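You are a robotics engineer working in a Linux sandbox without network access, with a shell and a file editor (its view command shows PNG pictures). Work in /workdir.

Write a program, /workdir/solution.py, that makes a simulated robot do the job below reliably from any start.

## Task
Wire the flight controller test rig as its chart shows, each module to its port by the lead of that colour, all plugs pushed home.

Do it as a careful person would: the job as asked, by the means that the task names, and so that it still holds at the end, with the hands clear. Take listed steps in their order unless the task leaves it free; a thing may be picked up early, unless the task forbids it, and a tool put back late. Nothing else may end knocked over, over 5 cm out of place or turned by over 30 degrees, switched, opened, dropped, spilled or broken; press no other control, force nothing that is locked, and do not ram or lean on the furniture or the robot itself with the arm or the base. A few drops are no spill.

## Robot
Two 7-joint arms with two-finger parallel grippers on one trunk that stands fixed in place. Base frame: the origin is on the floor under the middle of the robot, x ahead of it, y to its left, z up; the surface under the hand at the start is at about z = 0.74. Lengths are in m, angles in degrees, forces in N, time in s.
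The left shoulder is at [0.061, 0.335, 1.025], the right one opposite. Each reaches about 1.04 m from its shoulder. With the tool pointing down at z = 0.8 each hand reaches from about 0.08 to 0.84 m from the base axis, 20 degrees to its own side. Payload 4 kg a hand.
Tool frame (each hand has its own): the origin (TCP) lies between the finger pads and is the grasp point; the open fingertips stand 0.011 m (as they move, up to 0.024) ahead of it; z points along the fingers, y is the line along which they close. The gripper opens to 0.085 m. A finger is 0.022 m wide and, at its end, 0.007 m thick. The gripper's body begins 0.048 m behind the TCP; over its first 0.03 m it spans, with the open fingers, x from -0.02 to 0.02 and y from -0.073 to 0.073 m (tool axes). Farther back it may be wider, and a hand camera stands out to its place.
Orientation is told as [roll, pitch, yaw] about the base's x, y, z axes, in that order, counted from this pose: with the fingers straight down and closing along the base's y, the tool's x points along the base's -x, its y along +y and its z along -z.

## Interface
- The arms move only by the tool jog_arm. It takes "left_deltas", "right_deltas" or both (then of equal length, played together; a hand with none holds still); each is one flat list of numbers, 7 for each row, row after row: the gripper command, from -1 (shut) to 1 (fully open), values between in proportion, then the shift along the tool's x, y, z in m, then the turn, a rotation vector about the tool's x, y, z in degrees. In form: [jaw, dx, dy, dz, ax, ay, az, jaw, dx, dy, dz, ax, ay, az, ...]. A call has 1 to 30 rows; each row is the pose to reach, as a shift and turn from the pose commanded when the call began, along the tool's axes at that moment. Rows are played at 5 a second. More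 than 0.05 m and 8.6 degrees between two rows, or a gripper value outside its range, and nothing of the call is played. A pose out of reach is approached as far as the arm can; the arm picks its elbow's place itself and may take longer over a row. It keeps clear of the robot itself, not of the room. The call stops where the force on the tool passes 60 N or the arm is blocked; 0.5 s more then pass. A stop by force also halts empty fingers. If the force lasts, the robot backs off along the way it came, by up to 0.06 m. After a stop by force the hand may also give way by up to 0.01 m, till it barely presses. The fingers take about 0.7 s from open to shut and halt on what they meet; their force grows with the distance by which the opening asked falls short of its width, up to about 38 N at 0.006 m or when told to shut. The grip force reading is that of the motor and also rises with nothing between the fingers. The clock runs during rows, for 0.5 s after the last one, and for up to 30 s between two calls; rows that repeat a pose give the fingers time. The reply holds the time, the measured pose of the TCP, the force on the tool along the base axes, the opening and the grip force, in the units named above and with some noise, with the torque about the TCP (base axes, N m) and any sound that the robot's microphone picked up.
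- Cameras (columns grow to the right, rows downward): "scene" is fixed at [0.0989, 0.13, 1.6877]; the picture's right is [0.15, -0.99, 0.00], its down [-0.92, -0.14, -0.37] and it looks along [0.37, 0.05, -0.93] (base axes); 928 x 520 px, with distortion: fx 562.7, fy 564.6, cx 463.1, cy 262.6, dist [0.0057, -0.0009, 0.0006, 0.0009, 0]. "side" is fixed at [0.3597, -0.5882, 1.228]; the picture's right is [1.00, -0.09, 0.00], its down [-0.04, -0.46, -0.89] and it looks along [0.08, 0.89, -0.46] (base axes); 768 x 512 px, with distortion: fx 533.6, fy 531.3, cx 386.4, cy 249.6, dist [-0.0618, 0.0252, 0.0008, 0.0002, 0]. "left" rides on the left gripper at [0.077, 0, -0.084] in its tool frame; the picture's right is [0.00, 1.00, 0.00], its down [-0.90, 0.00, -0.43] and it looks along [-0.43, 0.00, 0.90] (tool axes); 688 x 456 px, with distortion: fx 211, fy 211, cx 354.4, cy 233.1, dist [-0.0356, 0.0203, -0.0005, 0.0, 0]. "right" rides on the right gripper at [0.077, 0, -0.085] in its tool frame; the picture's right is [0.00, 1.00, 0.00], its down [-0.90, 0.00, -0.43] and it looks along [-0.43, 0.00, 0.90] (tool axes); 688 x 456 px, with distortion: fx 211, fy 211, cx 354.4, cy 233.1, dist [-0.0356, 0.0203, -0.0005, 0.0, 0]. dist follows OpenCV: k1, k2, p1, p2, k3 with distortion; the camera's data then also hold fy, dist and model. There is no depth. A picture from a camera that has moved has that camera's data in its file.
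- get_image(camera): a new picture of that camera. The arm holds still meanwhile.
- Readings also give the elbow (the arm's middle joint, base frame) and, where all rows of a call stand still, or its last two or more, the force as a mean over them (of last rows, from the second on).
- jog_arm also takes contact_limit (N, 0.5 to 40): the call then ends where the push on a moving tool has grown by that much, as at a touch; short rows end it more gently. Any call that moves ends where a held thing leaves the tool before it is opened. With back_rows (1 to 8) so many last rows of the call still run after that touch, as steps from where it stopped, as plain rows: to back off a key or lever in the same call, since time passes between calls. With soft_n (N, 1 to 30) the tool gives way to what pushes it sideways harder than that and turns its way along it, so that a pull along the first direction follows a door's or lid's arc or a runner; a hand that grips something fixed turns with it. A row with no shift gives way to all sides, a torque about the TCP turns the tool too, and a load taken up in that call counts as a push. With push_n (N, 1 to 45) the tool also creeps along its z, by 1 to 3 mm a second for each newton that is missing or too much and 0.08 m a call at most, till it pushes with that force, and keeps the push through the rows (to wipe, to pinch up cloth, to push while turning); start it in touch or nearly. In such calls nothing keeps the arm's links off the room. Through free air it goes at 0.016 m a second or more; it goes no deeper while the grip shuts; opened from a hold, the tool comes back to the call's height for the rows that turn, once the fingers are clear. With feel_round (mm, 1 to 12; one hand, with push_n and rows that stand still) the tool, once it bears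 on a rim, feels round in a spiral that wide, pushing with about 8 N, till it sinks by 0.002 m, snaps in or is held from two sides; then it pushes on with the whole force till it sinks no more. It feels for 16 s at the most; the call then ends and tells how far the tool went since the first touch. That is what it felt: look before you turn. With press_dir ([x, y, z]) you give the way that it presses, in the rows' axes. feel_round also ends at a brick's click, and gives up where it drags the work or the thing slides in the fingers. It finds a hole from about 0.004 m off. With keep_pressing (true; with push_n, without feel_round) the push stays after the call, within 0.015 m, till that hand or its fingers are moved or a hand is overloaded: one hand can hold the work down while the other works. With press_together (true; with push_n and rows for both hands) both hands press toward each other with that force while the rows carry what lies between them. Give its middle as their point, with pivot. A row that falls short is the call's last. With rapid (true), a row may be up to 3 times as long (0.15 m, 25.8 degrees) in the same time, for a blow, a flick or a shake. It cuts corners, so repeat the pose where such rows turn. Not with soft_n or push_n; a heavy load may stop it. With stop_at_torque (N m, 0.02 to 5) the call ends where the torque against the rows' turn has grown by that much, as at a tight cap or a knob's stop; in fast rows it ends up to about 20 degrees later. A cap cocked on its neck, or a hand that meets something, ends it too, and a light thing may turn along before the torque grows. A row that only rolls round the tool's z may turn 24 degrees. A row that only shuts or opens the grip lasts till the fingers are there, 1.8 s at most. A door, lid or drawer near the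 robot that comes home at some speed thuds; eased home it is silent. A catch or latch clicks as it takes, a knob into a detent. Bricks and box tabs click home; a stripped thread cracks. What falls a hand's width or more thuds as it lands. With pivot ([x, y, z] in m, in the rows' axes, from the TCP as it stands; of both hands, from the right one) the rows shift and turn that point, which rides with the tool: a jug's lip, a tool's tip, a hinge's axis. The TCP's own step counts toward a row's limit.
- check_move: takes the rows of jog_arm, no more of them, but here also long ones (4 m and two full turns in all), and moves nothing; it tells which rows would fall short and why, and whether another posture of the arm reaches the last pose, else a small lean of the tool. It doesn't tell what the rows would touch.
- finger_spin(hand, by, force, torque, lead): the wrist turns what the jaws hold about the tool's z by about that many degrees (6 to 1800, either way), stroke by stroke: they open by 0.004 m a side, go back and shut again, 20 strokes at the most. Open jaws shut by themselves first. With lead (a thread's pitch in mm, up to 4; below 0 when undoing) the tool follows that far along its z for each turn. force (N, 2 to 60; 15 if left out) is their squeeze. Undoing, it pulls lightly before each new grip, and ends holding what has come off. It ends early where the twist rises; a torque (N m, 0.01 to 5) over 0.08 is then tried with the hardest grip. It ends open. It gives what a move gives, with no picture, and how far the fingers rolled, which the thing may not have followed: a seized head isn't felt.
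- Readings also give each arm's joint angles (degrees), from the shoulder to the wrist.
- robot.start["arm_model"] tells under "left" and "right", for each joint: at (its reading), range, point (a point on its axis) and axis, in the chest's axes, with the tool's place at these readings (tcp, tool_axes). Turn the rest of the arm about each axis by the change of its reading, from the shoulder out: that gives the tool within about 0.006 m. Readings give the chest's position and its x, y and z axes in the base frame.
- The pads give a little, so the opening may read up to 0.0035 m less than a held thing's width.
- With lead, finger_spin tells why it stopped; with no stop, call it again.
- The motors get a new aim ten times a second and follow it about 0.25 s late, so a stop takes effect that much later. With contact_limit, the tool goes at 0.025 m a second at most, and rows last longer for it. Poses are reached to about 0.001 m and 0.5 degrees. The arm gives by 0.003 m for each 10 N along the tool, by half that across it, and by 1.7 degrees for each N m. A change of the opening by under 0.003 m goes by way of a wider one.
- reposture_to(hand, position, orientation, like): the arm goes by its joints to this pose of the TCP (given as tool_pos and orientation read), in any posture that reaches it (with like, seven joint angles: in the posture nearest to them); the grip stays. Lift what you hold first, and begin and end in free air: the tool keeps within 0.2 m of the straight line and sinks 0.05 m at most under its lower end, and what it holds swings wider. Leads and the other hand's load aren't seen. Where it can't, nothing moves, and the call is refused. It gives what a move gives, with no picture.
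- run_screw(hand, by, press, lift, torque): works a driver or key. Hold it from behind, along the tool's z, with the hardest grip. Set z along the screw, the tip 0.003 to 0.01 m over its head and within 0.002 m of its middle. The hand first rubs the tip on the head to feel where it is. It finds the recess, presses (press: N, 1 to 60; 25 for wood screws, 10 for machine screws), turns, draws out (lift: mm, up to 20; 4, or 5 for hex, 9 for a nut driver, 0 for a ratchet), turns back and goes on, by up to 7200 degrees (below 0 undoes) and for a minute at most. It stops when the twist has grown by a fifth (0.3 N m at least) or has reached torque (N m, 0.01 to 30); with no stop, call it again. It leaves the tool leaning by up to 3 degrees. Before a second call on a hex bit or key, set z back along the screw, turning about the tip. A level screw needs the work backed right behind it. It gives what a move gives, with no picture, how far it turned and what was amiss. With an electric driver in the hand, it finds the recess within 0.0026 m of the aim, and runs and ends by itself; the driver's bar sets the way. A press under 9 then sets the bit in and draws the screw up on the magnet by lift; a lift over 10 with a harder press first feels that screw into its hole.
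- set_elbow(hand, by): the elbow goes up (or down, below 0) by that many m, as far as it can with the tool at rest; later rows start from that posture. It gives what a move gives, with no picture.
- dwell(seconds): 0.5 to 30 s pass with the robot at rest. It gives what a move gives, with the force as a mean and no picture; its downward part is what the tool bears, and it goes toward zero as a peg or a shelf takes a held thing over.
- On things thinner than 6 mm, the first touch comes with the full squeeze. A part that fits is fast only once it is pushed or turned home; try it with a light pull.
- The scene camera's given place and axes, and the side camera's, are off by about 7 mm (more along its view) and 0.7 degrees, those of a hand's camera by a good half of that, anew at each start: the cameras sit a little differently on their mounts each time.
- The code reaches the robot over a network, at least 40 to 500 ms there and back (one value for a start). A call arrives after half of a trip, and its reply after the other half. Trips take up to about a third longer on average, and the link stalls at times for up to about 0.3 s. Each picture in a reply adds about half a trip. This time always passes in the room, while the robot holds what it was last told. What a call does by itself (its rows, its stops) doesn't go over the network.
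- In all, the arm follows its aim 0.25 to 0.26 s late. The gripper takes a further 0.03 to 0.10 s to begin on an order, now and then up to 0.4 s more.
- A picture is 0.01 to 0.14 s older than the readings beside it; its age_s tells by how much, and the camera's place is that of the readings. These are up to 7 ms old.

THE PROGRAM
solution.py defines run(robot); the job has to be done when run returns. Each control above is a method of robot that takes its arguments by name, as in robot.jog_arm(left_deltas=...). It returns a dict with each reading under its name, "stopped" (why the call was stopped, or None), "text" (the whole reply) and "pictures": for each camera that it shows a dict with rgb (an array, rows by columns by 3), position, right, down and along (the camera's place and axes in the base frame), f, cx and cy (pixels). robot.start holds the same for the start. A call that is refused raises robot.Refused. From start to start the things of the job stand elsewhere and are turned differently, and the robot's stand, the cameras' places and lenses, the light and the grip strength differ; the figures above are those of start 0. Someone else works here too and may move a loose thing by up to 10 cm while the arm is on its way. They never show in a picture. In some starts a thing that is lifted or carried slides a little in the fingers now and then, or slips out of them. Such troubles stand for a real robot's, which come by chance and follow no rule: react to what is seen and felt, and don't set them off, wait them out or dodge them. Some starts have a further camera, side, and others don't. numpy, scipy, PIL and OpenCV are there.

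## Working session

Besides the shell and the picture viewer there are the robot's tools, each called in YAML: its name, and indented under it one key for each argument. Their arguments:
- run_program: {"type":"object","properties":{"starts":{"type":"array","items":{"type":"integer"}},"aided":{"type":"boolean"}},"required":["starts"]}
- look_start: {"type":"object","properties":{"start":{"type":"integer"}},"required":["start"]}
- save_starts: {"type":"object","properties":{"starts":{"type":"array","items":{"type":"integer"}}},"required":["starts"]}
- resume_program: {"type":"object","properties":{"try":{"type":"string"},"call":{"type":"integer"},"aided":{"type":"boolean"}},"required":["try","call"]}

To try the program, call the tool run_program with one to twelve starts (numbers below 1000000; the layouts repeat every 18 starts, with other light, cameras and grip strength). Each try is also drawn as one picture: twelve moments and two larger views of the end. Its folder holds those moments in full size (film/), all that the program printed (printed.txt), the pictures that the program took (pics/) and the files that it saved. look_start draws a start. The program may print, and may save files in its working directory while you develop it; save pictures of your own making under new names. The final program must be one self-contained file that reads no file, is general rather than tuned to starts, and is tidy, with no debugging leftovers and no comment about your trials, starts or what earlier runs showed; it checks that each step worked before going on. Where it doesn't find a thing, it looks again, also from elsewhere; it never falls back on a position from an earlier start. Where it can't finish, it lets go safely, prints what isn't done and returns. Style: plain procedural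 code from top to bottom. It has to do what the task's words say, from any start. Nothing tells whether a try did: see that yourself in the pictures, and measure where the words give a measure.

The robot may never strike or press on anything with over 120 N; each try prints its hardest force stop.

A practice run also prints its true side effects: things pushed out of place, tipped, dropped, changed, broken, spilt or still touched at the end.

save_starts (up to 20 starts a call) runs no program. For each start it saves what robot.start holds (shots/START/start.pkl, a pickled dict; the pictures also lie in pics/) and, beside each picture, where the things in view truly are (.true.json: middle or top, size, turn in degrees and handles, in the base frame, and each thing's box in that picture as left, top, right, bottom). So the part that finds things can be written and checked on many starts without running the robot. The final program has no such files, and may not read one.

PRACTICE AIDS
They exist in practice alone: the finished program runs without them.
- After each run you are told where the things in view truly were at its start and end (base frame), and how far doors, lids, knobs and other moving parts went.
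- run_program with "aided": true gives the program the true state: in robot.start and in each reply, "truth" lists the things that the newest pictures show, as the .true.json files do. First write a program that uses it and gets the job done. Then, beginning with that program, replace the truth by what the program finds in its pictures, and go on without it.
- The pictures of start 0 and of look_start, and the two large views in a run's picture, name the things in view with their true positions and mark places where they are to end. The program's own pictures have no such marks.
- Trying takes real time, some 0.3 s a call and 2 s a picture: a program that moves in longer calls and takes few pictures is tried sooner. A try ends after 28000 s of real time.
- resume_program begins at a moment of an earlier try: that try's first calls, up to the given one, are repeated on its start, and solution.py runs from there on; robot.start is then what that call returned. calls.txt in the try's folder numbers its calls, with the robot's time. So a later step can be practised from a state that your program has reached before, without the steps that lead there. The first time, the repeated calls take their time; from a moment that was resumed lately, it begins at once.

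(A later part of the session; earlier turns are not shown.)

```bash
cd /workdir && ls -la . src runs shots/0 shots/0/pics && cat src/a_head.py src/b_camera.py src/c_rig.py
```

```text
.:
total 60
drwxr-xr-x  8 agent agent 4096 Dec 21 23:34 .
drwxr-xr-x 22 root  root  4096 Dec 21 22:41 ..
-rw-r--r--  1 agent agent 2715 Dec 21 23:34 dev_base.py
-rw-r--r--  1 agent agent 1104 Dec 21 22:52 geo.py
-rw-r--r--  1 agent agent 1695 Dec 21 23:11 kin.py
drwxr-xr-x  2 agent agent 4096 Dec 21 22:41 pics
drwxr-xr-x  7 agent agent 4096 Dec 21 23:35 runs
drwxr-xr-x 20 agent agent 4096 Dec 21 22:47 shots
-rw-r--r--  1 agent agent 3819 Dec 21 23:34 solution.py
drwxr-xr-x  2 agent agent 4096 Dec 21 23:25 src
drwxr-xr-x  3 agent agent 4096 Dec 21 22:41 start0
-rw-r--r--  1 agent agent  587 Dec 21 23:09 t1.py
-rw-r--r--  1 agent agent 3792 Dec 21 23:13 t2.py
-rw-r--r--  1 agent agent 1475 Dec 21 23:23 t3.py
drwxr-xr-x  2 agent agent 4096 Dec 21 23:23 tmp

runs:
total 28
drwxr-xr-x 7 agent agent 4096 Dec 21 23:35 .
drwxr-xr-x 8 agent agent 4096 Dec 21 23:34 ..
drwxr-xr-x 4 agent agent 4096 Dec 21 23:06 002_start0
drwxr-xr-x 4 agent agent 4096 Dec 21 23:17 003_start0
drwxr-xr-x 4 agent agent 4096 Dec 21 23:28 004_start0
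drwxr-xr-x 4 agent agent 4096 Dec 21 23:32 005_start0
drwxr-xr-x 4 agent agent 4096 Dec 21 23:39 006_start0

shots/0:
total 4424
drwxr-xr-x  3 agent agent    4096 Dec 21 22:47 .
drwxr-xr-x 20 agent agent    4096 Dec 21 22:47 ..
drwxr-xr-x  2 agent agent    4096 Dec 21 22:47 pics
-rw-r--r--  1 agent agent 4515159 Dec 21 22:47 start.pkl

shots/0/pics:
total 1856
drwxr-xr-x 2 agent agent   4096 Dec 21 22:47 .
drwxr-xr-x 3 agent agent   4096 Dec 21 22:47 ..
-rw-r--r-- 1 agent agent    269 Jan  1  1970 000_left.json
-rw-r--r-- 1 agent agent 386376 Jan  1  1970 000_left.png
-rw-r--r-- 1 agent agent   2988 Jan  1  1970 000_left.true.json
-rw-r--r-- 1 agent agent    271 Jan  1  1970 000_right.json
-rw-r--r-- 1 agent agent 387264 Jan  1  1970 000_right.png
-rw-r--r-- 1 agent agent   2994 Jan  1  1970 000_right.true.json
-rw-r--r-- 1 agent agent    274 Jan  1  1970 000_scene.json
-rw-r--r-- 1 agent agent 592834 Jan  1  1970 000_scene.png
-rw-r--r-- 1 agent agent   2997 Jan  1  1970 000_scene.true.json
-rw-r--r-- 1 agent agent    275 Jan  1  1970 000_side.json
-rw-r--r-- 1 agent agent 486083 Jan  1  1970 000_side.png
-rw-r--r-- 1 agent agent   2997 Jan  1  1970 000_side.true.json

src:
total 24
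drwxr-xr-x 2 agent agent 4096 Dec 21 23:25 .
drwxr-xr-x 8 agent agent 4096 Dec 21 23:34 ..
-rw-r--r-- 1 agent agent 1257 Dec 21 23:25 a_head.py
-rw-r--r-- 1 agent agent 2630 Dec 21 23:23 b_camera.py
-rw-r--r-- 1 agent agent 5190 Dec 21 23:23 c_rig.py
"""Wires the flight controller test rig: each module to its port by the lead that the chart names."""
import cv2
import numpy as np
from scipy.optimize import least_squares
from scipy.spatial.transform import Rotation

# The chart: lead colour -> (module, port).
CHART = {"green": ("COMPASS", "C"), "yellow": ("RECEIVER", "A"), "white": ("CAMERA", "E"),
         "blue": ("VIDEO", "B"), "orange": ("MOTORS", "F"), "red": ("POWER", "D")}
LEAD_KIND = {"green": "usb", "blue": "usb", "yellow": "jack", "white": "jack", "orange": "barrel", "red": "barrel"}

# The rig's frame: origin on the table under the middle of its face, x into it, y to the left, z up.
SOCKETS = {"COMPASS": (0.245, "usb"), "RECEIVER": (0.195, "jack"), "CAMERA": (0.145, "jack"),
           "A": (0.095, "jack"), "B": (0.057, "usb"), "C": (0.019, "usb"),
           "D": (-0.019, "barrel"), "E": (-0.057, "jack"), "F": (-0.095, "barrel"),
           "VIDEO": (-0.145, "usb"), "MOTORS": (-0.195, "barrel"), "POWER": (-0.245, "barrel")}
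SOCKET_HEIGHT = 0.036
SOCKET_MOUTH = {"usb": (0.0102, 0.0043), "jack": (0.0051, 0.0051), "barrel": (0.0071, 0.0071)}
RIG_HEIGHT, RIG_DEPTH, RIG_HALF = 0.074, 0.05, 0.266
TABLE_Z = 0.74

DOWN = np.diag([-1.0, 1.0, -1.0])
UP = np.array([0.0, 0.0, 1.0])


# ---------------------------------------------------------------- geometry and cameras

def attitude(roll, pitch, yaw):
    """The tool's axes (columns) for an orientation as the robot tells it."""
    return Rotation.from_euler("xyz", [roll, pitch, yaw], degrees=True).as_matrix() @ DOWN


def turn_z(angle):
    return Rotation.from_euler("z", angle, degrees=True).as_matrix()


def wrap(angle):
    return (np.asarray(angle) + 180.0) % 360.0 - 180.0


def make_view(picture, mount=np.zeros(6)):
    """A picture with its camera's place and axes, corrected by the mount's shift and turn."""
    axes = np.array([picture["right"], picture["down"], picture["along"]], float).T
    return {"rgb": picture["rgb"], "origin": np.array(picture["position"], float) + axes @ mount[:3],
            "axes": axes @ Rotation.from_rotvec(mount[3:]).as_matrix(),
            "f": np.array([picture["f"], picture.get("fy", picture["f"])], float),
            "c": np.array([picture["cx"], picture["cy"]], float),
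            "dist": np.array(picture.get("dist", np.zeros(5)), float)}


def project(view, points):
    """Pixels of points in the base frame; those far outside the lens's field go far off the picture."""
    cam = (np.asarray(points, float) - view["origin"]) @ view["axes"]
    depth = np.maximum(cam[..., 2], 1e-6)
    x, y = cam[..., 0] / depth, cam[..., 1] / depth
    k1, k2, p1, p2, k3 = view["dist"]
    r2 = x * x + y * y
    gain = 1 + r2 * (k1 + r2 * (k2 + r2 * k3))
    flat = np.stack([x * gain + 2 * p1 * x * y + p2 * (r2 + 2 * x * x),
                     y * gain + p1 * (r2 + 2 * y * y) + 2 * p2 * x * y], -1)
    return np.where((r2 < 4.5)[..., None], flat * view["f"] + view["c"], -1000.0)


def sample(image, pixels):
    """Picture values at a two-dimensional array of pixels, zero outside the picture."""
    pixels = pixels.astype(np.float32)
    return cv2.remap(image, pixels[..., 0], pixels[..., 1], cv2.INTER_LINEAR)


def plane_grid(centre, col_axis, row_axis, half_cols, half_rows, step):
    """Points of a rectangular patch about a centre, as rows by columns by 3."""
    cols = np.arange(-round(half_cols / step), round(half_cols / step) + 1) * step
    rows = np.arange(-round(half_rows / step), round(half_rows / step) + 1) * step
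    return centre + cols[None, :, None] * np.asarray(col_axis) + rows[:, None, None] * np.asarray(row_axis)


def from_rig(rig, points):
    """Base frame from the rig's frame; rig is x, y, z and yaw."""
    return np.asarray(points, float) @ turn_z(rig[3]).T + rig[:3]


def to_rig(rig, points):
    return (np.asarray(points, float) - rig[:3]) @ turn_z(rig[3])


# ---------------------------------------------------------------- finding the rig

def rig_features(rgb):
    """Blueness, greenness and brightness, which tell the rig's parts from the mat."""
    r, g, b = np.moveaxis(rgb.astype(np.float32), -1, 0)
    total = r + g + b + 30
    return np.dstack([2 * (b - r) / total, 3 * (g - (r + b) / 2) / total, total / 700])


def rig_template(step):
    """The rig's top with a margin of mat, rows along the rig's x and columns along its y."""
    grid = plane_grid(np.zeros(3), [0, 1, 0], [1, 0, 0], RIG_HALF + 0.01, RIG_DEPTH / 2, step)
    x, y = np.abs(grid[..., 0]), np.abs(grid[..., 1])
    picture = np.full(grid.shape, (95, 100, 108), np.uint8)
    picture[y < 0.114] = (50, 80, 150)
    picture[(y < 0.062) & (x < 0.016)] = (40, 115, 70)
    for middle, colour in ((0.145, (175, 175, 172)), (0.195, (120, 165, 125)), (0.245, (175, 175, 172))):
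        picture[np.abs(y - middle) < 0.021] = colour
    return rig_features(picture)


def find_rig(view):
    """The rig's rough place from its top in one picture, and how well that matched."""
    step, best = 0.003, (-1.0, None)
    template = rig_template(step)
    for yaw in np.arange(-21.0, 21.1, 1.5):
        axes = turn_z(yaw)
        grid = plane_grid(np.array([0.6, 0.15, TABLE_Z + RIG_HEIGHT]), axes[:, 1], axes[:, 0], 0.7, 0.33, step)
        flat = rig_features(sample(view["rgb"], project(view, grid)))
        _, score, _, (col, row) = cv2.minMaxLoc(cv2.matchTemplate(flat, template, cv2.TM_CCOEFF_NORMED))
        if score > best[0]:
            middle = grid[row + template.shape[0] // 2, col + template.shape[1] // 2] - axes[:, 0] * RIG_DEPTH / 2
            best = (score, np.array([middle[0], middle[1], TABLE_Z, yaw]))
    return best


def socket_point(rig, name):
    return from_rig(rig, [0.0, SOCKETS[name][0], SOCKET_HEIGHT])


def find_socket(view, rig, name, reach):
    """The pixel of a socket's dark mouth within reach of where it is expected, or None."""
    step, axes, kind = 0.00025, turn_z(rig[3]), SOCKETS[name][1]
    width, height = SOCKET_MOUTH[kind]
    centre = socket_point(rig, name)
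    corners = project(view, centre + np.array([np.zeros(3), axes[:, 1] * 0.001, UP * 0.001]))
    per_mm = np.linalg.svd(corners[1:] - corners[0], compute_uv=False)[1]
    if per_mm < 0.45:
        return None
    local = plane_grid(np.zeros(3), [0, 1, 0], [0, 0, 1], width / 2 + 0.0035, height / 2 + 0.0035, step)
    across, upward = np.abs(local[..., 1]) / (width / 2), np.abs(local[..., 2]) / (height / 2)
    mouth = np.maximum(across, upward) < 1 if kind == "usb" else np.hypot(across, upward) < 1
    template = cv2.GaussianBlur(1 - mouth.astype(np.float32), (0, 0), 0.0005 / per_mm / step)
    grid = plane_grid(centre, axes[:, 1], UP, width / 2 + 0.0035 + reach, height / 2 + 0.0035 + reach, step)
    patch = sample(view["rgb"][..., 1].astype(np.float32), project(view, grid))
    match = cv2.matchTemplate(patch, template, cv2.TM_CCOEFF_NORMED)
    _, score, _, (col, row) = cv2.minMaxLoc(match)
    if score < 0.85 or not (0 < row < match.shape[0] - 1 and 0 < col < match.shape[1] - 1):
        return None
    window = np.s_[row:row + template.shape[0], col:col + template.shape[1]]
    rim = np.median(patch[window][template > 0.95])
    if rim < 25:
        return None
    near = cv2.dilate(mouth.astype(np.uint8), np.ones((13, 13), np.uint8))
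    dark = np.clip((0.85 - patch[window] / rim) / 0.3, 0, 1) * near
    if dark.sum() < 0.4 * mouth.sum():
        return None
    return project(view, np.tensordot(dark, grid[window], 2) / dark.sum())


def fit_rig(pictures, rig, mount):
    """Fits the rig's place and the camera's mount to the sockets seen in pictures from several sides.

    Returns both, the number of sockets that agree, and their mean miss in pixels."""
    state, miss = np.r_[rig, mount], np.array([9.0])
    for reach, scale in ((0.012, 2.0), (0.006, 0.5), (0.003, 0.2)):
        seen = []
        for picture in pictures:
            view = make_view(picture, state[4:])
            found = {name: find_socket(view, state[:4], name, reach) for name in SOCKETS}
            found = {name: pixel for name, pixel in found.items() if pixel is not None}
            if found:
                points = [[0.0, SOCKETS[name][0], SOCKET_HEIGHT] for name in found]
                seen.append((picture, np.array(points), np.array(list(found.values()))))
        if not seen:
            return rig, mount, 0, 9.0

        def misfit(s):
            parts = [project(make_view(picture, s[4:]), from_rig(s[:4], points)) - pixels
                     for picture, points, pixels in seen]
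            return np.r_[np.vstack(parts).ravel(), s[4:7] * 30, s[7:] * 15, (s[2] - TABLE_Z) * 30]

        units = np.r_[[0.001] * 3, 0.2, [0.001] * 3, [0.005] * 3]
        state = least_squares(misfit, state, x_scale=units, loss="soft_l1", f_scale=scale).x
        fit = least_squares(misfit, state, x_scale=units, loss="cauchy", f_scale=scale)
        state, miss = fit.x, np.linalg.norm(fit.fun[:-7].reshape(-1, 2), axis=1)
    good = miss < 0.7
    return state[:4], state[4:], int(good.sum()), float(miss[good].mean()) if good.any() else 9.0
```

```bash
cd /workdir && cat dev_base.py kin.py geo.py && cat solution.py | tail -80
```

```text
import time, pickle
import numpy as np, cv2
from scipy.spatial.transform import Rotation as Rot
from scipy.optimize import least_squares
DOWN=np.diag([-1.,1.,-1.])
S={'cmd':{}}
def attitude(roll,pitch,yaw): return Rot.from_euler('xyz',[roll,pitch,yaw],degrees=True).as_matrix()@DOWN
def angles(R): return Rot.from_matrix(R@DOWN).as_euler('xyz',degrees=True)
def pose(h,r=None):
    r=r or S['r']; return np.array(r[h+'_tool_pos']),attitude(*r[h+'_orientation'])
def jaw(w): return float(np.clip(2*w/0.085-1,-1,1))
def move(robot,h,p,R,w,step=0.03,hold=0,**kw):
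    p0,R0=S['cmd'].get(h) or pose(h)
    d=R0.T@(np.array(p)-p0); a=Rot.from_matrix(R0.T@R).as_rotvec(degrees=True)
    n=int(max(1,np.ceil(np.linalg.norm(d)/step),np.ceil(np.linalg.norm(a)/7)))
    rows=[]
    for i in list(range(1,n+1))+[n]*hold: rows+=[jaw(w),*(d*i/n),*(a*i/n)]
    S['r']=robot.jog_arm(**{h+'_deltas':[float(v) for v in rows]},**kw)
    S['cmd'][h]=None if S['r']['stopped'] else (np.array(p,float),R)
    return S['r']
STD=('clock','left_','right_','chest')
def short(h,tag=''):
    r=S['r']; print(tag,r['clock'],r[h+'_tool_pos'],r[h+'_orientation'],'F',r[h+'_ft_force'],'w',r[h+'_grip_width'],r[h+'_grasp_force'],(r['stopped'] or '')[:200],[l for l in r['text'].split('\n') if not l.startswith(STD) and 'allow a turn' not in l and not l.startswith('stopped')])
def shot(robot,c,name):
    r=robot.get_image(camera=c); r['last']={k:v for k,v in S['r'].items() if k!='pictures'}; S.setdefault('shots',{})[name]=r
    pickle.dump(S['shots'],open('shots.pkl','wb'))
    return r
def fk(m,q):
    R=np.eye(3); t=np.zeros(3); pts=[]
    for at,p,a,v in zip(m['at'],m['point'],m['axis'],q):
        p=np.array(p); a=np.array(a)/np.linalg.norm(a)
        pts.append(R@p+t)
        Q=Rot.from_rotvec(a*np.radians(v-at)).as_matrix()
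        t=t+R@(p-Q@p); R=R@Q
    c=np.array([0,0,1.0249])
    return R@m['tcp']+t+c,R@np.array(m['tool_axes']).T,np.array(pts)+c
def ik(m,p,R,q0,swivel):
    def res(q):
        P,Q,pts=fk(m,q)
        s,e,w=pts[1],pts[3],pts[5]
        u=(w-s)/np.linalg.norm(w-s); side=np.cross([0,0,1],u); side/=np.linalg.norm(side); up=np.cross(u,side)
        ang=np.degrees(np.arctan2((e-s)@side,(e-s)@up))
        return np.r_[(P-p)*1000,Rot.from_matrix(Q@R.T).as_rotvec(degrees=True)*5,(ang-swivel)*0.1]
    s=least_squares(res,q0)
    return (s.x+180)%360-180,np.linalg.norm(s.fun[:6])
def settle(robot,h,p,R,w,tol=0.0003,n=4):
    for i in range(n):
        q,Q=pose(h); e=np.array(p)-q; a=Rot.from_matrix(R@Q.T)
        if np.linalg.norm(e)<tol and np.degrees(a.magnitude())<0.25: break
        c,C=S['cmd'].get(h) or (q,Q)
        move(robot,h,c+e,a.as_matrix()@C,w,hold=1)
    S['cmd'][h]=(np.array(p,float),R)
import numpy as np,pickle
from scipy.spatial.transform import Rotation as Rot
from scipy.optimize import least_squares
DOWN=np.diag([-1.,1.,-1.])
def attitude(roll,pitch,yaw): return Rot.from_euler('xyz',[roll,pitch,yaw],degrees=True).as_matrix()@DOWN
def fk(m,q):
    R=np.eye(3); t=np.zeros(3); pts=[]
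    for at,p,a,v in zip(m['at'],m['point'],m['axis'],q):
        p=np.array(p); a=np.array(a)/np.linalg.norm(a)
        pts.append(R@p+t)
        Q=Rot.from_rotvec(a*np.radians(v-at)).as_matrix()
        t=t+R@(p-Q@p); R=R@Q
    c=np.array([0,0,1.0249])
    return R@m['tcp']+t+c,R@np.array(m['tool_axes']).T,np.array(pts)+c
def ik(m,p,R,q0,swivel):
    def res(q):
        P,Q,pts=fk(m,q)
        s,e,w=pts[1],pts[3],pts[5]
        u=(w-s)/np.linalg.norm(w-s); side=np.cross([0,0,1],u); side/=np.linalg.norm(side); up=np.cross(u,side)
        ang=np.degrees(np.arctan2((e-s)@side,(e-s)@up))
        return np.r_[(P-p)*1000,Rot.from_matrix(Q@R.T).as_rotvec(degrees=True)*5,(ang-swivel)*0.1]
    s=least_squares(res,q0)
    return (s.x+180)%360-180,np.linalg.norm(s.fun[:6])
if __name__=='__main__':
    d=pickle.load(open('shots/0/start.pkl','rb'))
    np.set_printoptions(precision=0,suppress=True,linewidth=200)
    for s in range(18):
        e=pickle.load(open(f'shots/{s}/start.pkl','rb')); print(s,e['left_joint angles'],e['right_joint angles'])
    m=d['arm_model']['left']
    for tilt in (0,-15):
      for sw in (-20,-45):
        print('tilt',tilt,'swivel',sw)
        for x in (0.25,0.45,0.62):
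            for y in (0.5,0.35,0.15,-0.12):
                q,e=ik(m,[x,y,0.77],attitude(0,tilt,0),[0,30,0,90,180,-60,0],sw)
                print(x,y,q,round(e,1),fk(m,q)[2][3]*1000)
import numpy as np, cv2, json, pickle
def ray(p,uv):
    K=np.array([[p['f'],0,p['cx']],[0,p.get('fy',p['f']),p['cy']],[0,0,1.]])
    n=cv2.undistortPoints(np.array(uv,float).reshape(-1,1,2),K,np.array(p['dist'],float)).reshape(-1,2)
    R=np.array([p['right'],p['down'],p['along']]).T
    d=np.c_[n,np.ones(len(n))]@R.T
    return d/np.linalg.norm(d,axis=1,keepdims=True)
def onz(p,uv,z):
    d=ray(p,uv); o=np.array(p['position'])
    return o+d*((z-o[2])/d[:,2:3])
def proj(p,X):
    R=np.array([p['right'],p['down'],p['along']])
    c=(np.array(X,float).reshape(-1,3)-p['position'])@R.T
    x,y=c[:,0]/c[:,2],c[:,1]/c[:,2]
    k1,k2,p1,p2,k3=p['dist']; r=x*x+y*y; g=1+k1*r+k2*r*r+k3*r**3
    return np.c_[p['f']*(x*g+2*p1*x*y+p2*(r+2*x*x))+p['cx'],p.get('fy',p['f'])*(y*g+p1*(r+2*y*y)+2*p2*x*y)+p['cy']]
def ortho(p,z,x0,x1,y0,y1,res):
    xs=np.arange(x1,x0,-res); ys=np.arange(y1,y0,-res)
    X,Y=np.meshgrid(xs,ys,indexing='ij')
    uv=proj(p,np.c_[X.ravel(),Y.ravel(),np.full(X.size,z)]).reshape(X.shape+(2,)).astype(np.float32)
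    return cv2.remap(p['rgb'],uv[...,0],uv[...,1],cv2.INTER_CUBIC)
import time, pickle
import numpy as np, cv2
from scipy.spatial.transform import Rotation as Rot
from scipy.optimize import least_squares
DOWN=np.diag([-1.,1.,-1.])
S={'cmd':{}}
def attitude(roll,pitch,yaw): return Rot.from_euler('xyz',[roll,pitch,yaw],degrees=True).as_matrix()@DOWN
def angles(R): return Rot.from_matrix(R@DOWN).as_euler('xyz',degrees=True)
def pose(h,r=None):
    r=r or S['r']; return np.array(r[h+'_tool_pos']),attitude(*r[h+'_orientation'])
def jaw(w): return float(np.clip(2*w/0.085-1,-1,1))
def move(robot,h,p,R,w,step=0.03,hold=0,**kw):
    p0,R0=S['cmd'].get(h) or pose(h)
    d=R0.T@(np.array(p)-p0); a=Rot.from_matrix(R0.T@R).as_rotvec(degrees=True)
    n=int(max(1,np.ceil(np.linalg.norm(d)/step),np.ceil(np.linalg.norm(a)/7)))
    rows=[]
    for i in list(range(1,n+1))+[n]*hold: rows+=[jaw(w),*(d*i/n),*(a*i/n)]
    S['r']=robot.jog_arm(**{h+'_deltas':[float(v) for v in rows]},**kw)
    S['cmd'][h]=None if S['r']['stopped'] else (np.array(p,float),R)
    return S['r']
STD=('clock','left_','right_','chest')
def short(h,tag=''):
    r=S['r']; print(tag,r['clock'],r[h+'_tool_pos'],r[h+'_orientation'],'F',r[h+'_ft_force'],'w',r[h+'_grip_width'],r[h+'_grasp_force'],(r['stopped'] or '')[:200],[l for l in r['text'].split('\n') if not l.startswith(STD) and 'allow a turn' not in l and not l.startswith('stopped')])
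def shot(robot,c,name):
    r=robot.get_image(camera=c); r['last']={k:v for k,v in S['r'].items() if k!='pictures'}; S.setdefault('shots',{})[name]=r
    pickle.dump(S['shots'],open('shots.pkl','wb'))
    return r
def fk(m,q):
    R=np.eye(3); t=np.zeros(3); pts=[]
    for at,p,a,v in zip(m['at'],m['point'],m['axis'],q):
        p=np.array(p); a=np.array(a)/np.linalg.norm(a)
        pts.append(R@p+t)
        Q=Rot.from_rotvec(a*np.radians(v-at)).as_matrix()
        t=t+R@(p-Q@p); R=R@Q
    c=np.array([0,0,1.0249])
    return R@m['tcp']+t+c,R@np.array(m['tool_axes']).T,np.array(pts)+c
def ik(m,p,R,q0,swivel):
    def res(q):
        P,Q,pts=fk(m,q)
        s,e,w=pts[1],pts[3],pts[5]
        u=(w-s)/np.linalg.norm(w-s); side=np.cross([0,0,1],u); side/=np.linalg.norm(side); up=np.cross(u,side)
        ang=np.degrees(np.arctan2((e-s)@side,(e-s)@up))
        return np.r_[(P-p)*1000,Rot.from_matrix(Q@R.T).as_rotvec(degrees=True)*5,(ang-swivel)*0.1]
    s=least_squares(res,q0)
    return (s.x+180)%360-180,np.linalg.norm(s.fun[:6])
def settle(robot,h,p,R,w,tol=0.0003,n=4):
    for i in range(n):
        q,Q=pose(h); e=np.array(p)-q; a=Rot.from_matrix(R@Q.T)
        if np.linalg.norm(e)<tol and np.degrees(a.magnitude())<0.25: break
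        c,C=S['cmd'].get(h) or (q,Q)
        move(robot,h,c+e,a.as_matrix()@C,w,hold=1)
    S['cmd'][h]=(np.array(p,float),R)
def run(robot):
    S['r']=robot.start; h='left'
    R=attitude(0,-15,0)
    home=np.array([0.5269,0.174,0.7978])
    pre=home-[0.011,0,0]
    for dy,dz in [(0.001,0),(0.002,0),(0.003,0),(0,0.001),(0,0.002),(0,-0.001),(0,-0.002),(0,0.003),(0,-0.003)]:
        p=pre+[0,dy,dz]
        move(robot,h,p,R,0.0,hold=1); settle(robot,h,p,R,0.0,n=2); short(h,f'-- {dy} {dz}')
        move(robot,h,p+[0.015,0,0],R,0.0,step=0.002,contact_limit=6); short(h,'   push')
        move(robot,h,pre,R,0.0,step=0.005,hold=1); short(h,'   back')
    for dy,dz in [(0.003,0.002),(-0.001,-0.0035)]:
        p=pre+[0,dy,dz]
        move(robot,h,p,R,0.0,hold=1); settle(robot,h,p,R,0.0,n=2); short(h,f'-- {dy} {dz}')
        t=time.time()
        S['r']=robot.jog_arm(left_deltas=[-1,0,0,0,0,0,0]*3,push_n=18,feel_round=5,press_dir=[float(v) for v in R.T@[1,0,0]]); S['cmd'][h]=None; short(h,'   feel'); print(time.time()-t)
        shot(robot,h,f'feel{dy}')
        q=pose(h)[0]
        for d in (0.003,0.006,0.008,0.010,0.012,0.014,0.017,0.02,0.025):
            move(robot,h,q-[d,0,0],R,0.0,hold=2); short(h,f'   pull {d}')
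```

View /workdir/start0/pics/000_scene.png

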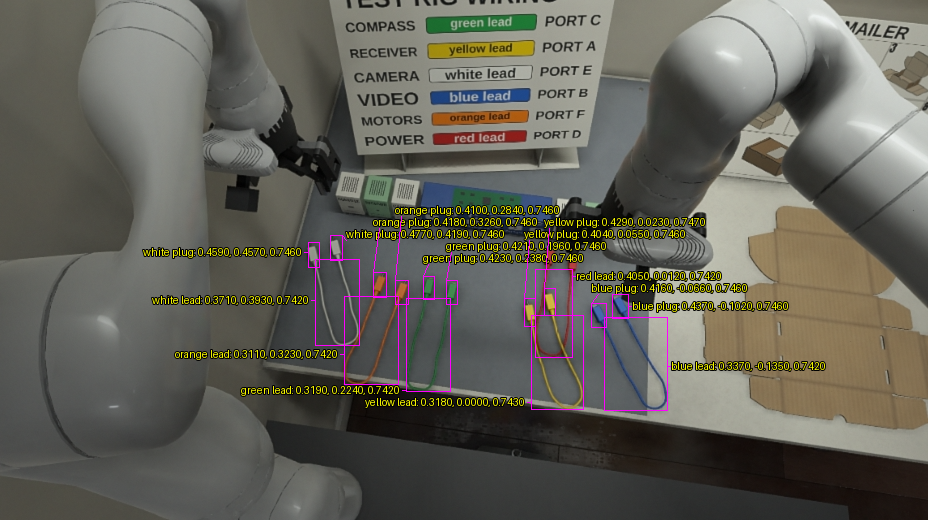

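```bash
cd /workdir && ls runs/003_start0/pics runs/004_start0/pics runs/005_start0/pics && python3 -c "
import pickle,cv2,numpy as np
a=pickle.load(open('runs/003_start0/shots.pkl','rb')); b=pickle.load(open('runs/004_start0/shots.pkl','rb'))
print(a.keys(),b.keys())
ims=[a['ov'],b['above'],b['down'],b['shut'],b['pre'],b['in']]
ims=[i['pictures']['left']['rgb'] for i in ims]
m=np.vstack([np.hstack(ims[i:i+2]) for i in (0,2,4)])
cv2.imwrite('tmp/m.png',m[...,::-1])
for k in b: print(k,b[k]['last']['left_tool_pos'],b[k]['last']['left_orientation'])
print(a['ov']['last']['left_tool_pos'],a['ov']['last']['left_orientation'])
print(a['ov'].keys())
"; cat shots/0/pics/000_left.true.json | head -c 1500
```

```text
runs/003_start0/pics:
000_left.json
000_left.png
000_right.json
000_right.png
000_scene.json
000_scene.png
000_side.json
000_side.png
004_left.json
004_left.png
008_left.json
008_left.png
013_left.json
013_left.png
018_left.json
018_left.png
023_left.json
023_left.png
028_left.json
028_left.png
033_left.json
033_left.png
037_left.json
037_left.png
042_left.json
042_left.png

runs/004_start0/pics:
055_left.json
055_left.png
062_left.json
062_left.png
064_left.json
064_left.png
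073_left.json
073_left.png
074_side.json
074_side.png
098_left.json
098_left.png
099_side.json
099_side.png

runs/005_start0/pics:
066_left.json
066_left.png
070_scene.json
070_scene.png
071_side.json
071_side.png
073_scene.json
073_scene.png
074_side.json
074_side.png
076_scene.json
076_scene.png
077_side.json
077_side.png
079_scene.json
079_scene.png
080_side.json
080_side.png
082_scene.json
082_scene.png
083_side.json
083_side.png
085_scene.json
085_scene.png
086_side.json
086_side.png
088_scene.json
088_scene.png
089_side.json
089_side.png
091_scene.json
091_scene.png
092_side.json
092_side.png
094_scene.json
094_scene.png
095_side.json
095_side.png
097_scene.json
097_scene.png
098_side.json
098_side.png
100_scene.json
100_scene.png
101_side.json
101_side.png
103_scene.json
103_scene.png
104_side.json
104_side.png
106_scene.json
106_scene.png
107_side.json
107_side.png
109_scene.json
109_scene.png
110_side.json
110_side.png
dict_keys(['ov', 'b0', 'b1', 'b2', 'b3', 'b4', 'b5', 'b6', 'b7']) dict_keys(['above', 'down', 'shut', 'pre', 'pre_side', 'in', 'in_side'])
above [0.417, 0.238, 0.7979] [0.0, -15.0, -4.0]
down [0.4172, 0.2391, 0.7683] [0.0, -15.0, -3.9]
shut [0.4172, 0.2391, 0.7683] [0.0, -15.0, -4.5]
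pre [0.5145, 0.1741, 0.7978] [0.2, -15.1, 0.3]
pre_side [0.5145, 0.1741, 0.7978] [0.2, -15.1, 0.3]
in [0.527, 0.1736, 0.7976] [0.2, -14.4, 0.1]
in_side [0.527, 0.1736, 0.7976] [0.2, -14.4, 0.1]
[0.3997, 0.2002, 1.0202] [0.0, -0.2, 0.2]
dict_keys(['stopped', 'text', 'taken', 'truth', 'pictures', 'last'])
{"time_s": 0.0, "things": [{"name": "green lead", "centre": [0.319, 0.224, 0.742], "corners": [[0.251, 0.21, 0.742], [0.401, 0.197, 0.746], [0.404, 0.239, 0.746], [0.251, 0.243, 0.742]], "top_z": 0.746, "box": [229, 53, 270, 162]}, {"name": "green plug", "centre": [0.423, 0.238, 0.746], "size": [0.014, 0.013, 0.044], "yaw": -94.0, "tilt": 90, "foot_top_z": [0.74, 0.753], "box": [264, 161, 274, 185]}, {"name": "green plug", "centre": [0.421, 0.196, 0.746], "size": [0.014, 0.013, 0.044], "yaw": -94.0, "tilt": 90, "foot_top_z": [0.74, 0.753], "box": [241, 160, 253, 184]}, {"name": "yellow lead", "centre": [0.318, 0.0, 0.743], "corners": [[0.252, -0.014, 0.742], [0.265, -0.043, 0.742], [0.406, 0.015, 0.747], [0.381, 0.049, 0.746]], "top_z": 0.747, "box": [59, 48, 162, 164]}, {"name": "yellow plug", "centre": [0.404, 0.055, 0.746], "size": [0.014, 0.013, 0.051], "yaw": -73.0, "tilt": 90, "foot_top_z": [0.74, 0.753], "box": [159, 149, 179, 176]}, {"name": "yellow plug", "centre": [0.429, 0.023, 0.747], "size": [0.014, 0.013, 0.051], "yaw": -72.0, "tilt": 90, "foot_top_z": [0.74, 0.753], "box": [146, 163, 168, 190]}, {"name": "white lead", "centre": [0.371, 0.393, 0.742], "corners": [[0.302, 0.376, 0.742], [0.318, 0.347, 0.742], [0.456, 0.409, 0.746], [0.438, 0.447, 0.746]], "top_z": 0.746, "box": [322, 95, 382, 189]}, {"name": "white plug", "centre": [0.459, 0.457, 0.746], "size": [0.014, 0.013, 0.051], "yaw": -65.0, "tilt": 90, "foot_top_z": [0.74, 0.753], "box": [379, 179, 391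, 2
```

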